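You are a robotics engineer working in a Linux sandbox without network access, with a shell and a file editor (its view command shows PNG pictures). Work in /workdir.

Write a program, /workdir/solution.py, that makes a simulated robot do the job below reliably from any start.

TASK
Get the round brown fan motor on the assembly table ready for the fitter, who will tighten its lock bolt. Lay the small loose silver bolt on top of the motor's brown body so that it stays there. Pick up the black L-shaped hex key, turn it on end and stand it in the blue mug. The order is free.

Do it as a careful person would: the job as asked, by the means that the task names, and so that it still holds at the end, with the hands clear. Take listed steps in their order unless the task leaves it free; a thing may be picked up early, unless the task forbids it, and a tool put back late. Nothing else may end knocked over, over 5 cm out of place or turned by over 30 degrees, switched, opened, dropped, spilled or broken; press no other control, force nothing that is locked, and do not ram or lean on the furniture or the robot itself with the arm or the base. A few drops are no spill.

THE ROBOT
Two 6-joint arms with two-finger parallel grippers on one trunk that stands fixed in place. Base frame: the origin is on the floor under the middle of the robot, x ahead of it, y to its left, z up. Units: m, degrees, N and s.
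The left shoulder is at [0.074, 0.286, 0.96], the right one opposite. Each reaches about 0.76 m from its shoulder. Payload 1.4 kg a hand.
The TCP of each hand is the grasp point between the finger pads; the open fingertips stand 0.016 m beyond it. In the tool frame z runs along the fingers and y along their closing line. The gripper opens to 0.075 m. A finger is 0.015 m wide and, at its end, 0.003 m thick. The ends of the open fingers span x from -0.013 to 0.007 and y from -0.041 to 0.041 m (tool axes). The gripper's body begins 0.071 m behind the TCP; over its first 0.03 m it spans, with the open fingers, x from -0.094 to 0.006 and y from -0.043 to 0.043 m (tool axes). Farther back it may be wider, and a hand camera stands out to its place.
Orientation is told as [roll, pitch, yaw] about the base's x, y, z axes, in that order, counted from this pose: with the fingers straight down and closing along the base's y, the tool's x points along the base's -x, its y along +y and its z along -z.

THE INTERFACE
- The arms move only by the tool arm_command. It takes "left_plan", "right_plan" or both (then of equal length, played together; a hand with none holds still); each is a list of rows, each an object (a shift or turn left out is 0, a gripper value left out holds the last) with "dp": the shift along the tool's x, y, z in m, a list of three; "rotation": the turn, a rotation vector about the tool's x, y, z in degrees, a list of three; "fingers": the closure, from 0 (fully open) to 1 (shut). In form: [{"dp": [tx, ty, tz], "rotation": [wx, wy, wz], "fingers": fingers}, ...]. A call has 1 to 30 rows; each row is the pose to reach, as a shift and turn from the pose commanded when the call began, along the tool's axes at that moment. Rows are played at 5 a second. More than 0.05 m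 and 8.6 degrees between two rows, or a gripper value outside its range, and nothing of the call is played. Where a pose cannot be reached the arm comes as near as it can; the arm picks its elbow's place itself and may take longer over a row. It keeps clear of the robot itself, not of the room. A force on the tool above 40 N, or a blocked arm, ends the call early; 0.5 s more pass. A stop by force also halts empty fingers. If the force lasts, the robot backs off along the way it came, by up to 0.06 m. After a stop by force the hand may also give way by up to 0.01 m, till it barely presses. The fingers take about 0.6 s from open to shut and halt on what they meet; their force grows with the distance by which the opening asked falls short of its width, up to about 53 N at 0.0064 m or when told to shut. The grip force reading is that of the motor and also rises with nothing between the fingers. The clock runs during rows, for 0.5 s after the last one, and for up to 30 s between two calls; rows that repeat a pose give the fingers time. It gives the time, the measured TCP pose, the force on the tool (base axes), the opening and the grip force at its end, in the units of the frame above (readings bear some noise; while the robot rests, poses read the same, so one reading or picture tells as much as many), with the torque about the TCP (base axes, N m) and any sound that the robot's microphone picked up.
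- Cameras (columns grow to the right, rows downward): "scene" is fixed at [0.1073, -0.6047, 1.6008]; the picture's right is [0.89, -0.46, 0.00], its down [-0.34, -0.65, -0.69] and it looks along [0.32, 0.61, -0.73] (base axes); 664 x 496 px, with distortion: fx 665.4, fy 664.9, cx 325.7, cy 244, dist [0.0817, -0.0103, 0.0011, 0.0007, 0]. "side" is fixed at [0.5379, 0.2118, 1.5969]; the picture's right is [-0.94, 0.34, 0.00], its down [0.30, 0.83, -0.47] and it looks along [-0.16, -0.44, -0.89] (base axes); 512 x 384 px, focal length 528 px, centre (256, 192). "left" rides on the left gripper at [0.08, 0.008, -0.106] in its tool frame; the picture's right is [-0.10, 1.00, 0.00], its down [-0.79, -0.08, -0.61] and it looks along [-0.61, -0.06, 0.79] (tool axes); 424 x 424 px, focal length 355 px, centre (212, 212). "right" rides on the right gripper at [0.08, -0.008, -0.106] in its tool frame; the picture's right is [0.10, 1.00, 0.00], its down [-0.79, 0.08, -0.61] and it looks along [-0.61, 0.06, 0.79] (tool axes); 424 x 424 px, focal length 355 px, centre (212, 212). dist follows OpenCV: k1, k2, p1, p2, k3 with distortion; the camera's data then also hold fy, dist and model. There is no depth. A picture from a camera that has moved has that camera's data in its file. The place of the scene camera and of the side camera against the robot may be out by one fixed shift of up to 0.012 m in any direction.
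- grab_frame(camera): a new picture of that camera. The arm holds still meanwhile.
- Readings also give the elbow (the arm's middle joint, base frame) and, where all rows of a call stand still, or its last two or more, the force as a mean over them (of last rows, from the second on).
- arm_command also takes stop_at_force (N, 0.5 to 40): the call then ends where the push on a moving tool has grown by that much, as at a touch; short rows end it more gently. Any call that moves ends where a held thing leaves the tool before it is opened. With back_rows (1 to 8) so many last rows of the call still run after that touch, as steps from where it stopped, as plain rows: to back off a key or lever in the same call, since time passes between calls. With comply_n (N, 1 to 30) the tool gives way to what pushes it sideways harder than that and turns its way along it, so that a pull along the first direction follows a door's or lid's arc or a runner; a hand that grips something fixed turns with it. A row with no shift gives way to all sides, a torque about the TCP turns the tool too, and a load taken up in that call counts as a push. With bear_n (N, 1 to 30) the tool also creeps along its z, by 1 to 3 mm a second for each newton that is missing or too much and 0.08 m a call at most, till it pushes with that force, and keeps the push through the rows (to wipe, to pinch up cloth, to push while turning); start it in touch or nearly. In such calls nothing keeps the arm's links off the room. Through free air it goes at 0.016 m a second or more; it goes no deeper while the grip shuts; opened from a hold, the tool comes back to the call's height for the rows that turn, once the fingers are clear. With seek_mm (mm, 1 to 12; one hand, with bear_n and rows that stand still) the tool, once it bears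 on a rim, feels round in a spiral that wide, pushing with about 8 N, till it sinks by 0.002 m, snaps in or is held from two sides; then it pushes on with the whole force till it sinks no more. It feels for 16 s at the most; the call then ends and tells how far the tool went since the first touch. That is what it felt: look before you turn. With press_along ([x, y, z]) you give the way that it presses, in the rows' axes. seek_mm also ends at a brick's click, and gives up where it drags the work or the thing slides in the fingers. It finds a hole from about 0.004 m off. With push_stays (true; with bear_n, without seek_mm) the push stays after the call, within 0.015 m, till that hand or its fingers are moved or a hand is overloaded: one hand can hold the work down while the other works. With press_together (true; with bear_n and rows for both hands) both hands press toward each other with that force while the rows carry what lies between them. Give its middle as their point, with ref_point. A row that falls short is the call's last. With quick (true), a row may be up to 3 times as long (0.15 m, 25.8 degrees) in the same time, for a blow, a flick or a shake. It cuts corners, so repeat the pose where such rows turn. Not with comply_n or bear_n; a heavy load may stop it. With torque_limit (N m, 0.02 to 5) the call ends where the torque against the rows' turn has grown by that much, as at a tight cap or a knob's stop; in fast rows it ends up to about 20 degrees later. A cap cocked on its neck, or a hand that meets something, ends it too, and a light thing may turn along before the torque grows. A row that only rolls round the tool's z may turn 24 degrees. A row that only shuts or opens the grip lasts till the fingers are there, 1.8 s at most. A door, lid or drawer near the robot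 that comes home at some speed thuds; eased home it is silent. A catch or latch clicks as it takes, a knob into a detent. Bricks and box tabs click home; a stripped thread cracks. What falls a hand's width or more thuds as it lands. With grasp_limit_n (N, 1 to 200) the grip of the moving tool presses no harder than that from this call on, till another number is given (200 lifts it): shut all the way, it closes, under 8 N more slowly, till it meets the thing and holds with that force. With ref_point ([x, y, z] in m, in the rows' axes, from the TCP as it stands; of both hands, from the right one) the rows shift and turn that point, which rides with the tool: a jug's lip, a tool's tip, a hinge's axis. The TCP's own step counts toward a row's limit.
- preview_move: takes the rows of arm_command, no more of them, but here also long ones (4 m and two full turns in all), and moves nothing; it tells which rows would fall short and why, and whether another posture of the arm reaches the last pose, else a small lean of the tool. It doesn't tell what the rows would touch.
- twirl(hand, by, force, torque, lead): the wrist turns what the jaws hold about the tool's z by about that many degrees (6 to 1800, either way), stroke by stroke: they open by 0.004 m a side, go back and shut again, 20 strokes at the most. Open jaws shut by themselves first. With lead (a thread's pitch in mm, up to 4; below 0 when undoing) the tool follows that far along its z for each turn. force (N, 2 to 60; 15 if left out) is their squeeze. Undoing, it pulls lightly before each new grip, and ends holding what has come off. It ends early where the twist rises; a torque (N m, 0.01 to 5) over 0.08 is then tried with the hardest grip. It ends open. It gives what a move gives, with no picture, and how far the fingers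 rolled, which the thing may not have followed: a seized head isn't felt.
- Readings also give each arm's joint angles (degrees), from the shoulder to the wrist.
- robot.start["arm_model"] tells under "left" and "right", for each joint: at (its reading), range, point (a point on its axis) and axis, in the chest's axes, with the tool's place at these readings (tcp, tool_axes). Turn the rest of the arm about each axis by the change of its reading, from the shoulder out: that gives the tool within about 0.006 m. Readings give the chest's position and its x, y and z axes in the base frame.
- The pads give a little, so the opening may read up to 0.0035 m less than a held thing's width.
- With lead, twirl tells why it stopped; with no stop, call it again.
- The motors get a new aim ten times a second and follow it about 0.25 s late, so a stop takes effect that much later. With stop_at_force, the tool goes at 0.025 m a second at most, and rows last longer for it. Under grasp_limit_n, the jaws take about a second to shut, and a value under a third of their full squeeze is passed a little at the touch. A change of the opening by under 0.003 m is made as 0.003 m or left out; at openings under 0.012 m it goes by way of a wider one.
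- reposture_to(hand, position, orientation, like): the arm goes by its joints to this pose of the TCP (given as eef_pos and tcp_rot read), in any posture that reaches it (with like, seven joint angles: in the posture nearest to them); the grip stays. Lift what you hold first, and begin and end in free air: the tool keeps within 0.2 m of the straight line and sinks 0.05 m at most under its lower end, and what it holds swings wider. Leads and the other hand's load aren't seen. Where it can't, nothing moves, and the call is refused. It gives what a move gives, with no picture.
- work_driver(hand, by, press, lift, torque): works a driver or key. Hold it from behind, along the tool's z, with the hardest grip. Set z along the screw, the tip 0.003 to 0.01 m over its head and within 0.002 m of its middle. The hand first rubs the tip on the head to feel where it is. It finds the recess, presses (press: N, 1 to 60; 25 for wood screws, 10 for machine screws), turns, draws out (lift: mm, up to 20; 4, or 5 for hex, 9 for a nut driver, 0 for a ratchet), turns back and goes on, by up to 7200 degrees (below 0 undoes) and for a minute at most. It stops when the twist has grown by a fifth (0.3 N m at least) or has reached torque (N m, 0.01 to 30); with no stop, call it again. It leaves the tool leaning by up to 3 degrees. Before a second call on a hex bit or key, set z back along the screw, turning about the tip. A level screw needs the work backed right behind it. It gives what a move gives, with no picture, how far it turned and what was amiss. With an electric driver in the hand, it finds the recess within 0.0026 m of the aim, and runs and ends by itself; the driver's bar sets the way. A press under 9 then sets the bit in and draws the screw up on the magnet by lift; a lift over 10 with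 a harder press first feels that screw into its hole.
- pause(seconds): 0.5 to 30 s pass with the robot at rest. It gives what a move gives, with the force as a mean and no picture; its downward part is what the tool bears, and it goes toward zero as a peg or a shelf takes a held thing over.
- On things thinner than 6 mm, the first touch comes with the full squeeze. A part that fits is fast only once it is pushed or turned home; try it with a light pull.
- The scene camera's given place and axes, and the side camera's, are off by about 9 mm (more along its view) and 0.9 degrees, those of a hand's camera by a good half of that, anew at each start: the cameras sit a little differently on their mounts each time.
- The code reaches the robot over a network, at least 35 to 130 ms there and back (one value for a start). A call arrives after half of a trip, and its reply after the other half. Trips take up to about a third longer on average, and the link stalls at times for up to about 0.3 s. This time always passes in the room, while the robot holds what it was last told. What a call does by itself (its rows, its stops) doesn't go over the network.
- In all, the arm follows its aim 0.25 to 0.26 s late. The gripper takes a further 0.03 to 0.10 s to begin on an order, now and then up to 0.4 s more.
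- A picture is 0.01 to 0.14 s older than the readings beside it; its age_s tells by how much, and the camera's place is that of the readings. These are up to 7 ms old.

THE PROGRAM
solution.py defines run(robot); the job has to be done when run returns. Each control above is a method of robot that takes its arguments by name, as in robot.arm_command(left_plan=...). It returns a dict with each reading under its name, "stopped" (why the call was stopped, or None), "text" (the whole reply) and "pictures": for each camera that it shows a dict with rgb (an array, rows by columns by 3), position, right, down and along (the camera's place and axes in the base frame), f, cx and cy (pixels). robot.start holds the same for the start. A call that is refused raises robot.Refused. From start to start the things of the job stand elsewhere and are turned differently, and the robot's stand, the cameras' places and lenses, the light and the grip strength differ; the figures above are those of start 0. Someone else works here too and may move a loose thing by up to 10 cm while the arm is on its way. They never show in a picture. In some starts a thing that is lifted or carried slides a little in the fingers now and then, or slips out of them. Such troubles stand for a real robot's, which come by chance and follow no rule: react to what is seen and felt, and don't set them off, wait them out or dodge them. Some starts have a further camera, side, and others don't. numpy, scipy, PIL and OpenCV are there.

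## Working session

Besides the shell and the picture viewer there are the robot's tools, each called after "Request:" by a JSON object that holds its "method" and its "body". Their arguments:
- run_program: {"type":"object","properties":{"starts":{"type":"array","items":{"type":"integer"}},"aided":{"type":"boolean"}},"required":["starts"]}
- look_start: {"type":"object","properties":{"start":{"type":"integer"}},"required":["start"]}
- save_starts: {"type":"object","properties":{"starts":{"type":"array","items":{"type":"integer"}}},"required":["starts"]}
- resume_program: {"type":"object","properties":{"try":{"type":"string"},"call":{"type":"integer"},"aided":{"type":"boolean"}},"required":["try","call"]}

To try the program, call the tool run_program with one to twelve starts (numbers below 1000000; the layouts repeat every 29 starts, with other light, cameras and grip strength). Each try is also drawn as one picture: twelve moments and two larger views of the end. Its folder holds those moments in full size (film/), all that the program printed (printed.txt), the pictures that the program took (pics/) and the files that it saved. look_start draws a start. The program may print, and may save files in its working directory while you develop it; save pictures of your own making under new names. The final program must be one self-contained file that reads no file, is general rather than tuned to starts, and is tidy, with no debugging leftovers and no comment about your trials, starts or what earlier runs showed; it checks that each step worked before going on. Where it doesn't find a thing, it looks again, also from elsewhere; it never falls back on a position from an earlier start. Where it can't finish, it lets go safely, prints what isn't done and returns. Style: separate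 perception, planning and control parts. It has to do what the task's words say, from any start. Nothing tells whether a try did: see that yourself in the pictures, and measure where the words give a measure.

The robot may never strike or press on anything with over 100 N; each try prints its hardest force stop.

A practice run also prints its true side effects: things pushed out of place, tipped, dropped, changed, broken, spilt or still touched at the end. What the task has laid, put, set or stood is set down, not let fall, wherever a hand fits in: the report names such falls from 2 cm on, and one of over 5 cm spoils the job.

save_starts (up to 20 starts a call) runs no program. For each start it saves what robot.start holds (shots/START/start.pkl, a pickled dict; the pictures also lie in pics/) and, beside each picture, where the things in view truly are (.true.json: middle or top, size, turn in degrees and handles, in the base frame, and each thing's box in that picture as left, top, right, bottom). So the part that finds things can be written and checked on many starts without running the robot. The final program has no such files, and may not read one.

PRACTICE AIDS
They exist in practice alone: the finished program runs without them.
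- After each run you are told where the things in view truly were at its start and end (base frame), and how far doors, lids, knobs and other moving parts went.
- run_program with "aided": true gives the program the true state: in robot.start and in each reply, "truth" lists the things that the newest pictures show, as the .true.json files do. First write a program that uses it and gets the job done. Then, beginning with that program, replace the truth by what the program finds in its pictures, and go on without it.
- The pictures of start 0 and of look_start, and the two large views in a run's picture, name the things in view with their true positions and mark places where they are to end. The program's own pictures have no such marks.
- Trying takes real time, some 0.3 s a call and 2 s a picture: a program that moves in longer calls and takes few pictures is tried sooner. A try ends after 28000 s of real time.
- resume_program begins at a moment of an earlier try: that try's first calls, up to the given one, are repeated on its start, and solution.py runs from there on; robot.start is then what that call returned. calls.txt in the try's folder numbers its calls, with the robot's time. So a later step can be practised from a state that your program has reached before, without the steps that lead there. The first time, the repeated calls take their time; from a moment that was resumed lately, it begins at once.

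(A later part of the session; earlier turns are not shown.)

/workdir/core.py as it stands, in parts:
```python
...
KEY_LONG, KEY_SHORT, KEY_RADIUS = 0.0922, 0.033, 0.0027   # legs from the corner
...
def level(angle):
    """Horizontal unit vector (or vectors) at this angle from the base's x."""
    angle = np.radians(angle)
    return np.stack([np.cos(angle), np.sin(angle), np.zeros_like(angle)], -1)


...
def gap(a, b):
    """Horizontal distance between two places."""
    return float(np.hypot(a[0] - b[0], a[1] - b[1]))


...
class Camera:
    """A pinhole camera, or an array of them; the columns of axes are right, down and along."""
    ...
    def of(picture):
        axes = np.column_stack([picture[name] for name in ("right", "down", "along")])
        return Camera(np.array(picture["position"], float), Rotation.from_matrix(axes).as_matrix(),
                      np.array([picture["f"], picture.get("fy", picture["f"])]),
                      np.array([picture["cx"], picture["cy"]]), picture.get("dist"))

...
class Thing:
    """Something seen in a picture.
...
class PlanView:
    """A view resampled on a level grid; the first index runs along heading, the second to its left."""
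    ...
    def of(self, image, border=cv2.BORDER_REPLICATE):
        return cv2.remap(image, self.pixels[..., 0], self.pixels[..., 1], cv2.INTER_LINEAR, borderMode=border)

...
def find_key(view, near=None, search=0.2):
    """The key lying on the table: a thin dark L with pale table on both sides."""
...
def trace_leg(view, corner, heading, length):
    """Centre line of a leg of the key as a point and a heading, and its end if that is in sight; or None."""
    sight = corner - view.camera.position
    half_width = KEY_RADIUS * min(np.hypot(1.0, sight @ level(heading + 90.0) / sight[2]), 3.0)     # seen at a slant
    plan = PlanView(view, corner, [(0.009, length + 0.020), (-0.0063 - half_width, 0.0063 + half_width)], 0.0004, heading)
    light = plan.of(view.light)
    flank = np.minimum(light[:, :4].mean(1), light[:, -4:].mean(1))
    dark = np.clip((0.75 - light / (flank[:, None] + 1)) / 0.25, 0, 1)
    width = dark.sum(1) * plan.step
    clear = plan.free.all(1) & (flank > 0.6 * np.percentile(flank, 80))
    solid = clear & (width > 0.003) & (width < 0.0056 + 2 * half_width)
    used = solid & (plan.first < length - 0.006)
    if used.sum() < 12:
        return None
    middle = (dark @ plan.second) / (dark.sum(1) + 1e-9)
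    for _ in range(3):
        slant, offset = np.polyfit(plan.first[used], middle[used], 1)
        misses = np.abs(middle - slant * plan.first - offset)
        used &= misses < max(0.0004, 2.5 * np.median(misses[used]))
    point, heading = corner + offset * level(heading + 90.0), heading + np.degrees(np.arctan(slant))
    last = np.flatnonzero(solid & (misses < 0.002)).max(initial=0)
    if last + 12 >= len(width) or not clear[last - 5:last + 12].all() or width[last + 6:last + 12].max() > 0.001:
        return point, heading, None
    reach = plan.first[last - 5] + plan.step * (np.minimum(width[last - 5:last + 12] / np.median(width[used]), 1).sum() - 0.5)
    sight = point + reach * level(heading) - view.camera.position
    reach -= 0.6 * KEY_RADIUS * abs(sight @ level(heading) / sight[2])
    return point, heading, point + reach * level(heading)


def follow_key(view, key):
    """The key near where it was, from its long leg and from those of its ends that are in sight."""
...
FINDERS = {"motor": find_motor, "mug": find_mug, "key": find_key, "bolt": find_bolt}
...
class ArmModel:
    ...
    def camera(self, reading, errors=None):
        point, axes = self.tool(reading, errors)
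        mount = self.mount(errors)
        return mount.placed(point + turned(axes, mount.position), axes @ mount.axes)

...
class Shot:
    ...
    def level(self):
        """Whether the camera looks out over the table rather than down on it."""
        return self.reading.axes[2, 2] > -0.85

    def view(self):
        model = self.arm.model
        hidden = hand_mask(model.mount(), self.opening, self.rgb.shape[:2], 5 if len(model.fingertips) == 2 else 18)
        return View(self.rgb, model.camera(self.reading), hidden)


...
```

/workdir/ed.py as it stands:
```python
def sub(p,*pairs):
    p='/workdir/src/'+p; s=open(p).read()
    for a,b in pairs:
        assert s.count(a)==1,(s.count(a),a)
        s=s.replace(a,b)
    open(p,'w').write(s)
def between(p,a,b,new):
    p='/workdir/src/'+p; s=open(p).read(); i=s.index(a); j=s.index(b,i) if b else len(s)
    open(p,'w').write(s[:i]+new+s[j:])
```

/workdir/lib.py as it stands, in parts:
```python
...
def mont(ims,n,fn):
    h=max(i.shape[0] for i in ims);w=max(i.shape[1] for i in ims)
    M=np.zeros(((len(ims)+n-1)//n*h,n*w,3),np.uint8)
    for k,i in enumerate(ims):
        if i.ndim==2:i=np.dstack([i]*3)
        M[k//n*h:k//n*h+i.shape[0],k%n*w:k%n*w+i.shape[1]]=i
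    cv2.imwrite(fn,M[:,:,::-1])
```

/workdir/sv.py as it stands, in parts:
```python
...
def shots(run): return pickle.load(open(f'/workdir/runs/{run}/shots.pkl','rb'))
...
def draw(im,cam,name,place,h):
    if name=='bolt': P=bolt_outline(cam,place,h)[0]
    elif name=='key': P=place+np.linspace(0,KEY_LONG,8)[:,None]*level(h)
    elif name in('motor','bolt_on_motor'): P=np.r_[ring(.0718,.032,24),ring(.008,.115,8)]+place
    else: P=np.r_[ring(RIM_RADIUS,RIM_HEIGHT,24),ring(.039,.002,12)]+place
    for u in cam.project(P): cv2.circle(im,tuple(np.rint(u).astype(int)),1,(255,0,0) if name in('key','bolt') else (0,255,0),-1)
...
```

View /workdir/view/a.png

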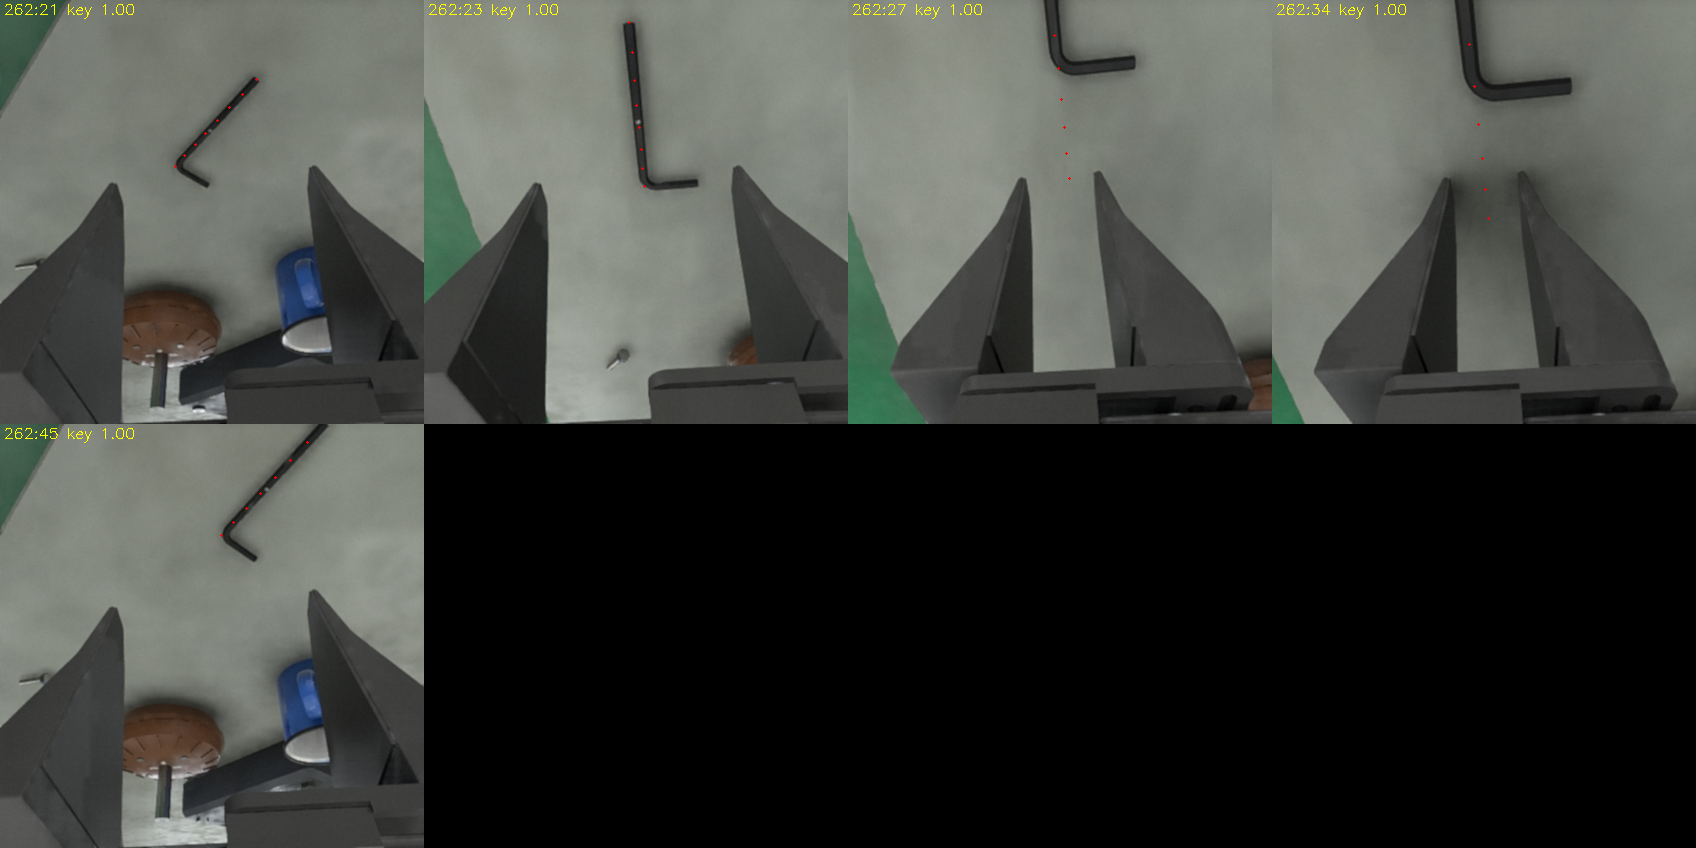

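```bash
cd /workdir && sed -n '/^def find_round_thing/,/^def trace_leg/p' src/20_perception.py; cat > kb.py <<'EOF'
"bare stretches of the legs in confirm shots"
import glob,sv,core
from core import *
from multiprocessing import Pool
def bare(view,corner,heading,length):
    sight = corner - view.camera.position
    half_width = KEY_RADIUS * min(np.hypot(1.0, sight @ level(heading + 90.0) / sight[2]), 3.0)
    plan = PlanView(view, corner, [(0.009, length + 0.020), (-0.0063 - half_width, 0.0063 + half_width)], 0.0004, heading)
    light = plan.of(view.light); flank = np.minimum(light[:, :4].mean(1), light[:, -4:].mean(1))
    width = np.clip((0.75 - light / (flank[:, None] + 1)) / 0.25, 0, 1).sum(1) * plan.step
    clear = plan.free.all(1) & (flank > 0.6 * np.percentile(flank, 80))
    return round((clear&(width<.0005)&(plan.first<length-.008)).sum()*.4,1)
def one(d):
    out=[]
    for s in sv.shots(d[5:]):
        if s.get('confirm') and s['name']=='key':
            v=sv.view(s); p,h,side=s['near']; k=follow_key(v,Thing('key',p,h,side,1.))
            if k: out.append((d[-3:],s['i'],len(k.marks),bare(v,k.place,k.heading,KEY_LONG),bare(v,k.place,k.heading+90*side,KEY_SHORT),round(gap(k.place,s['truth']['key'][0])*1e3) if 'key' in s['truth'] else None))
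    return out
if __name__=='__main__':
    with Pool(2) as p: R=sum(p.map(one,sorted(glob.glob('runs/01[679]_*')+glob.glob('runs/02*'))),[])
    print(len(R),np.bincount([r[2] for r in R])); print([tuple(map(str,r)) for r in R if r[2]==0 or max(r[3:5])>0])
EOF
OMP_NUM_THREADS=1 python3 kb.py
```

```text
def find_round_thing(view, name, painted, radius, near, search):
    """The motor or the mug: a patch of its paint of the right size, then the fit of its outline."""
    plan = search_area(view, 0.04, 0.004, near, search + 0.1)
    paint = ((plan.of(painted.astype(np.float32)) > 0.5) & plan.free).astype(np.float32)
    inner, apart, outer = (cv2.filter2D(paint, -1, plan.disc(2 * radius + margin).astype(np.float32),
                                        borderType=cv2.BORDER_CONSTANT) for margin in (0.0, 0.10, 0.18))
    cover = (inner - (outer - apart)) / plan.disc(2 * radius).sum()
    starts = [] if near is None else [np.r_[near[:2], TABLE_Z]]
    for _ in range(2):
        cell = np.unravel_index(np.argmax(cover), cover.shape)
        if cover[cell] > 0.06:
            cv2.circle(cover, (int(cell[1]), int(cell[0])), plan.cells(1.5 * radius), 0.0, -1)
            spot = np.r_[plan.points[cell][:2], TABLE_Z]
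            starts += [spot + step * level(bearing(spot - view.camera.position)) for step in (0.0, 0.02, -0.02)]
    fits = [fit_round_thing(view, name, start) for start in starts]
    return max(filter(None, fits), key=lambda thing: thing.score, default=None)


def find_motor(view, near=None, search=0.15):
    return find_round_thing(view, "motor", view.redness > 0.09, MOTOR_RADIUS, near, search)


def find_mug(view, near=None, search=0.15):
    return find_round_thing(view, "mug", view.blueness > 0.15, MUG_RADIUS, near, search)


# --- hex key ---------------------------------------------------------------
def find_key(view, near=None, search=0.2):
    """The key lying on the table: a thin dark L with pale table on both sides."""
    plan = search_area(view, KEY_RADIUS, 0.0015, near, search)
    light = plan.of(view.light)
    behind = cv2.morphologyEx(light, cv2.MORPH_CLOSE, plan.disc(0.017))
    dark = np.clip((1 - light / (behind + 5) - 0.2) / 0.3, 0, 1) * plan.free
    wide = np.where(plan.free, cv2.dilate(dark, np.ones((3, 3))), 0.3)
    table = np.where(plan.free, table_like(view, plan) * (1 - dark), 0.4)
    anchors = np.argwhere((dark > 0.5) & (cv2.blur(table, (plan.cells(0.025),) * 2) > 0.3))
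    if len(anchors) == 0:
        return None
    anchors = anchors[::1 + len(anchors) // 4000]
    angles, lead = np.arange(0.0, 360.0, 2.0), 0.010
    long_leg = np.linspace(0.0, KEY_LONG - lead - 0.006, 9)
    straight = plan.lookup(wide, anchors[:, None, None] + pattern(long_leg, 0, angles, plan.step)).mean(2)
    anchor, angle = np.unravel_index(np.argsort(-straight, axis=None)[:3000], straight.shape)

    def mean_of(image, along, across):
        return plan.lookup(image, anchors[anchor, None] + pattern(along, across, angles[angle], plan.step)).mean(1)

    stem = (straight[anchor, angle] * mean_of(table, long_leg[:, None], [-0.009, 0.009])
            - 0.5 * mean_of(dark, KEY_LONG - lead + np.array([0.010, 0.016]), 0)
            - 0.5 * mean_of(dark, -lead - np.array([0.008, 0.014]), 0))
    short_leg = np.linspace(0.010, KEY_SHORT - 0.004, 4)
    scores = np.array([0.6 * stem + 0.4 * mean_of(wide, -lead, side * short_leg)
                       * (0.5 + 0.5 * mean_of(table, [[-lead - 0.009], [-lead + 0.009]], side * short_leg))
                       for side in (-1, 1)])
    side, best = np.unravel_index(np.argmax(scores), scores.shape)
    if scores[side, best] < 0.62:
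        return None
    heading = angles[angle[best]]
    corner = plan.points[tuple(anchors[anchor[best]])] - lead * level(heading)
    key = Thing("key", corner, heading, 2 * int(side) - 1, float(scores[side, best]))
    return follow_key(view, key) or replace(key, marks=[(np.zeros(3), view.camera.project(corner))])


def trace_leg(view, corner, heading, length):
163 [76 64 23]
[('165', '45', '0', '0.0', '0.0', '12'), ('167', '39', '0', '0.0', '0.0', '7'), ('167', '45', '0', '0.0', '0.0', '7'), ('174', '29', '0', '0.0', '0.0', '15'), ('174', '63', '0', '0.0', '0.0', '13'), ('175', '33', '0', '0.0', '0.0', '23'), ('176', '30', '0', '0.0', '0.0', '7'), ('177', '63', '0', '0.0', '0.0', '14'), ('178', '30', '0', '0.0', '0.0', '3'), ('179', '29', '0', '0.0', '0.0', '14'), ('179', '59', '0', '0.0', '0.0', '42'), ('179', '65', '0', '0.0', '0.0', '42'), ('179', '80', '0', '0.0', '0.0', '41'), ('179', '86', '0', '0.0', '0.0', '41'), ('180', '32', '0', '0.0', '0.0', '12'), ('181', '27', '0', '0.0', '0.0', '6'), ('181', '33', '0', '0.0', '0.0', '6'), ('183', '25', '0', '0.0', '0.0', '7'), ('183', '31', '0', '0.0', '0.0', '8'), ('184', '30', '0', '0.0', '0.0', '6'), ('185', '23', '0', '0.0', '0.0', '3'), ('185', '29', '0', '0.0', '0.0', '3'), ('186', '30', '0', '0.0', '0.0', '5'), ('187', '79', '0', '0.0', '0.0', '10'), ('188', '84', '0', '0.0', '0.0', '3'), ('189', '24', '0', '0.0', '0.0', '5'), ('189', '30', '0', '0.0', '0.0', '5'), ('190', '28', '0', '0.0', '0.0', '5'), ('190', '34', '0', '0.0', '0.0', '5'), ('190', '50', '0', '0.0', '0.0', '5'), ('190', '56', '0', '0.0', '0.0', '5'), ('190', '85', '0', '0.0', '0.0', '2'), ('191', '63', '0', '0.0', '0.0', '12'), ('191', '84', '0', '0.0', '0.0', '13'), ('184', '44', '0', '0.0', '0.0', '9'), ('187', '60', '0', '0.0', '0.0', '10'),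 ('187', '67', '0', '0.0', '0.0', '11'), ('195', '68', '0', '0.0', '0.0', '6'), ('216', '65', '0', '0.0', '0.0', '14'), ('218', '23', '0', '0.0', '0.0', '5'), ('218', '30', '0', '0.0', '0.0', '5'), ('224', '67', '0', '0.0', '0.0', '9'), ('225', '26', '0', '0.0', '0.0', '9'), ('225', '33', '0', '0.0', '0.0', '9'), ('228', '45', '2', '0.4', '0.0', '8'), ('228', '77', '0', '0.0', '0.0', '12'), ('231', '30', '0', '0.0', '0.0', '9'), ('184', '31', '0', '0.0', '0.0', '6'), ('195', '68', '0', '0.0', '0.0', '5'), ('198', '34', '0', '0.0', '0.0', '25'), ('232', '30', '0', '0.0', '0.0', '17'), ('233', '31', '0', '0.0', '0.0', '7'), ('234', '24', '0', '0.0', '0.0', '6'), ('234', '31', '0', '0.0', '0.0', '6'), ('234', '118', '0', '0.0', '0.0', '10'), ('235', '63', '0', '0.0', '0.0', '13'), ('236', '30', '0', '0.0', '0.0', '1'), ('237', '34', '0', '0.0', '0.0', '15'), ('237', '66', '0', '0.0', '0.0', '4'), ('238', '33', '0', '0.0', '0.0', '1'), ('262', '27', '0', '40.0', '0.4', '54'), ('262', '34', '0', '31.2', '1.6', '54'), ('262', '51', '0', '0.0', '0.0', '3'), ('262', '58', '0', '0.0', '0.0', '3'), ('266', '26', '0', '0.0', '0.0', '2'), ('266', '53', '0', '0.0', '0.0', '2'), ('267', '33', '0', '0.0', '0.0', '2'), ('271', '30', '0', '0.0', '0.0', '2'), ('274', '61', '0', '0.0', '0.0', '1'), ('274', '68', '0', '0.0', '0.0', '1'), ('274', '85', '0', '0.0', '0.0', '1'), ('274', '92', '0', '0.0', '0.0', '1'), ('277', '28', '0', '33.6', '7.2', '56'), ('277', '61', '0', '0.0', '0.0', '3'), ('282', '81', '0', '0.0', '0.0', '3'), ('285', '81', '0', '0.0', '0.0', '2'), ('285', '88', '0', '0.0', '0.0', '2')]
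```

```bash
cd /workdir && cp core.py core_old.py && cat > e.py <<'EOF'
from ed import *
sub('20_perception.py',('[(0.009, length + 0.020), (-0.0063','[(-0.022, length + 0.022), (-0.0063'),
('''    used = solid & (plan.first < length - 0.006)
    if used.sum() < 12:
        return None
''','''    within, beyond = (plan.first > 0.009) & (plan.first < length - 0.006), np.abs(plan.first - length / 2) > length / 2 + 0.011
    used, amiss = solid & within, (solid & beyond) | (clear & within & (width < 0.0005))
    if used.sum() < 12 or amiss.sum() * plan.step > 0.008:
        return None
'''),
('last = np.flatnonzero(solid & (misses < 0.002)).max(initial=0)','last = np.flatnonzero(used | (solid & (misses < 0.002))).max()'))
EOF
python3 e.py; python3 build.py dev; cat > kb.py <<'EOF'
"follow_key, old against new"
import glob,sv,core,core_old
from core import *
from multiprocessing import Pool
def one(d):
    out=[]
    for s in sv.shots(d[5:]):
        if s['name']=='key' and (s.get('confirm') or s['found']):
            v=sv.view(s)
            if s.get('confirm'):
                p,h,side=s['near']; k=Thing('key',p,h,side,1.); a,b=core_old.follow_key(v,k),follow_key(v,k)
                sh=[follow_key(v,replace(k,place=p+x*level(h))) for x in(-.03,.03)]; sh=[x is None or gap(x.place,p)<.008 for x in sh]
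            else: a,b=core_old.find_key(v,s['near'],.16),find_key(v,s['near'],.16); sh=[]
            out.append((d[-3:],s['i'],a and len(a.marks),b and len(b.marks),a and b and round(gap(a.place,b.place)*1e3,1),sh))
    return out
if __name__=='__main__':
    with Pool(2) as p: R=sum(p.map(one,sorted(glob.glob('runs/01[679]_*')+glob.glob('runs/02*'))),[])
    print(len(R),[r[:5] for r in R if r[2]!=r[3] or (r[4] or 0)>.6],'noticed',np.mean([r[5] for r in R if r[5]],0))
EOF
OMP_NUM_THREADS=1 python3 kb.py
```

```text
403 [('176', 24, 1, 0, 0.2), ('184', 24, 1, 0, 0.2), ('228', 37, 2, 1, 0.5), ('262', 27, 0, None, None), ('262', 34, 0, None, None), ('266', 215, 1, 1, 0.7), ('266', 223, 0, 1, 2.7), ('266', 338, 1, 1, 0.7), ('266', 358, 1, 1, 0.9), ('266', 566, 1, 1, 1.0), ('266', 788, 1, 1, 1.1), ('277', 28, 0, None, None)] noticed [0.75294118 0.78823529]
```

```bash
cd /workdir && grep -E "glance (left|right) key \[" runs/021_start266/trace.txt | cut -c1-130 | sed 's/  */ /g' | tail -n +7; OMP_NUM_THREADS=1 python3 - <<'EOF'
import glob,sv,lib,cv2
from core import *
S={}
for d in sorted(glob.glob('runs/021*')):
    for s in sv.shots(d[5:]):
        if s['found'] and not s.get('confirm') and s['name'] in FINDERS and s['name'] in s['truth'] and gap(s['found'][0],s['truth'][s['name']][0])<.04: S.setdefault(s['name'],[]).append(s['found'][2])
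for n,v in S.items(): print(n,len(v),np.sort(v)[:6].round(2),np.median(v).round(2))
ims=[]
for s in sv.shots('021_start266'):
    if s['name']=='key' and s['found'] and s['i']>70:
        im=s['rgb'].copy(); sv.draw(im,Camera(*s['cam']),'key',*s['found'][:2]); cv2.putText(im,f"{s['i']} {s['found'][2]:.2f}",(3,14),0,.5,(255,255,0),1); ims.append(im)
lib.mont(ims[:8],4,'/workdir/view/a.png')
EOF
```

```text
107 glance right key [0.624 0.289 0.783] h-0 s0.76 err[691. 711. 781.] (0.423 0.223 0.856 y55 l50) mis46 n5 t2
155 glance left key [ 0.421 -0.335 0.783] h90 s0.73 err[488. 87. 781.] (0.365 -0.240 0.887 y-60 l50) mis47 n6 t2
211 glance left key [0.745 0.168 0.783] h5 s0.76 err[812. 590. 781.] (0.538 0.105 0.894 y-21 l25) mis47 n7 t2
215 glance left key [0.824 0.074 0.783] h-114 s0.74 err[890. 496. 781.] (0.617 0.196 0.931 y-10 l35) mis49 n8 t2
219 glance left key [0.83 0.047 0.783] h-165 s0.73 err[897. 469. 781.] (0.626 0.092 0.911 y-20 l39) mis49 n9 t2
223 glance left key [0.856 0.15 0.783] h150 s0.74 err[922. 572. 781.] (0.607 0.099 0.909 y-19 l39) mis52 n9 t2
227 glance left key [0.842 0.021 0.783] h-166 s0.74 err[908. 443. 781.] (0.609 0.125 0.909 y-17 l39) mis53 n10 t2
236 glance left key [0.737 0.17 0.783] h4 s0.71 err[803. 592. 781.] (0.540 0.101 0.900 y-22 l26) mis54 n11 t2
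282 glance left key [ 0.418 -0.33 0.783] h88 s0.72 err[484. 91. 781.] (0.367 -0.243 0.888 y-60 l51) mis54 n12 t2
338 glance left key [0.737 0.168 0.783] h3 s0.71 err[804. 589. 781.] (0.540 0.107 0.897 y-21 l25) mis54 n13 t2
348 glance left key [0.752 0.032 0.783] h3 s0.70 err[819. 454. 781.] (0.539 0.103 0.899 y-21 l25) mis54 n13 t2
358 glance left key [0.734 0.168 0.783] h5 s0.70 err[801. 590. 781.] (0.541 0.103 0.900 y-21 l26) mis55 n13 t2
362 glance left key [0.826 0.072 0.783] h-115 s0.74 err[893. 494. 781.] (0.612 0.197 0.930 y-10 l35) mis56 n14 t2
457 glance left key [0.743 0.168 0.783] h2 s0.74 err[810. 590. 781.] (0.545 0.111 0.893 y-21 l25) mis63 n16 t2
556 glance left key [0.743 0.17 0.783] h2 s0.73 err[809. 592. 781.] (0.540 0.105 0.895 y-21 l25) mis65 n16 t2
566 glance left key [0.739 0.167 0.783] h5 s0.71 err[805. 589. 781.] (0.541 0.105 0.898 y-21 l25) mis67 n16 t2
570 glance left key [0.828 0.074 0.783] h-116 s0.70 err[895. 496. 781.] (0.617 0.196 0.929 y-10 l35) mis67 n17 t2
622 glance left key [0.743 0.168 0.783] h2 s0.76 err[810. 590. 781.] (0.544 0.108 0.893 y-21 l25) mis68 n18 t2
677 glance left key [0.739 0.168 0.783] h3 s0.72 err[805. 590. 781.] (0.544 0.108 0.896 y-21 l25) mis69 n18 t2
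681 glance left key [0.83 0.074 0.783] h-115 s0.73 err[897. 496. 781.] (0.615 0.194 0.927 y-11 l35) mis69 n19 t2
690 glance left key [0.737 0.171 0.783] h3 s0.70 err[803. 593. 781.] (0.541 0.101 0.901 y-21 l26) mis70 n20 t2
788 glance left key [0.74 0.04 0.783] h-7 s0.71 err[807. 462. 781.] (0.539 0.105 0.896 y-21 l25) mis70 n21 t2
792 glance left key [0.84 0.046 0.783] h-165 s0.71 err[907. 468. 781.] (0.614 0.095 0.916 y-20 l40) mis71 n22 t2
796 glance left key [0.837 0.047 0.783] h-163 s0.72 err[904. 469. 781.] (0.622 0.097 0.914 y-19 l40) mis72 n22 t2
800 glance left key [0.838 0.045 0.783] h-165 s0.73 err[904. 467. 781.] (0.618 0.096 0.911 y-19 l39) mis73 n22 t2
mug 54 [0.78 0.79 0.79 0.82 0.86 0.86] 0.97
key 48 [0.98 0.98 1.   1.   1.   1.  ] 1.0
motor 20 [0.74 0.77 0.79 0.79 0.8  0.82] 0.87
bolt 20 [0.55 0.93 0.96 1.   1.   1.  ] 1.0
```

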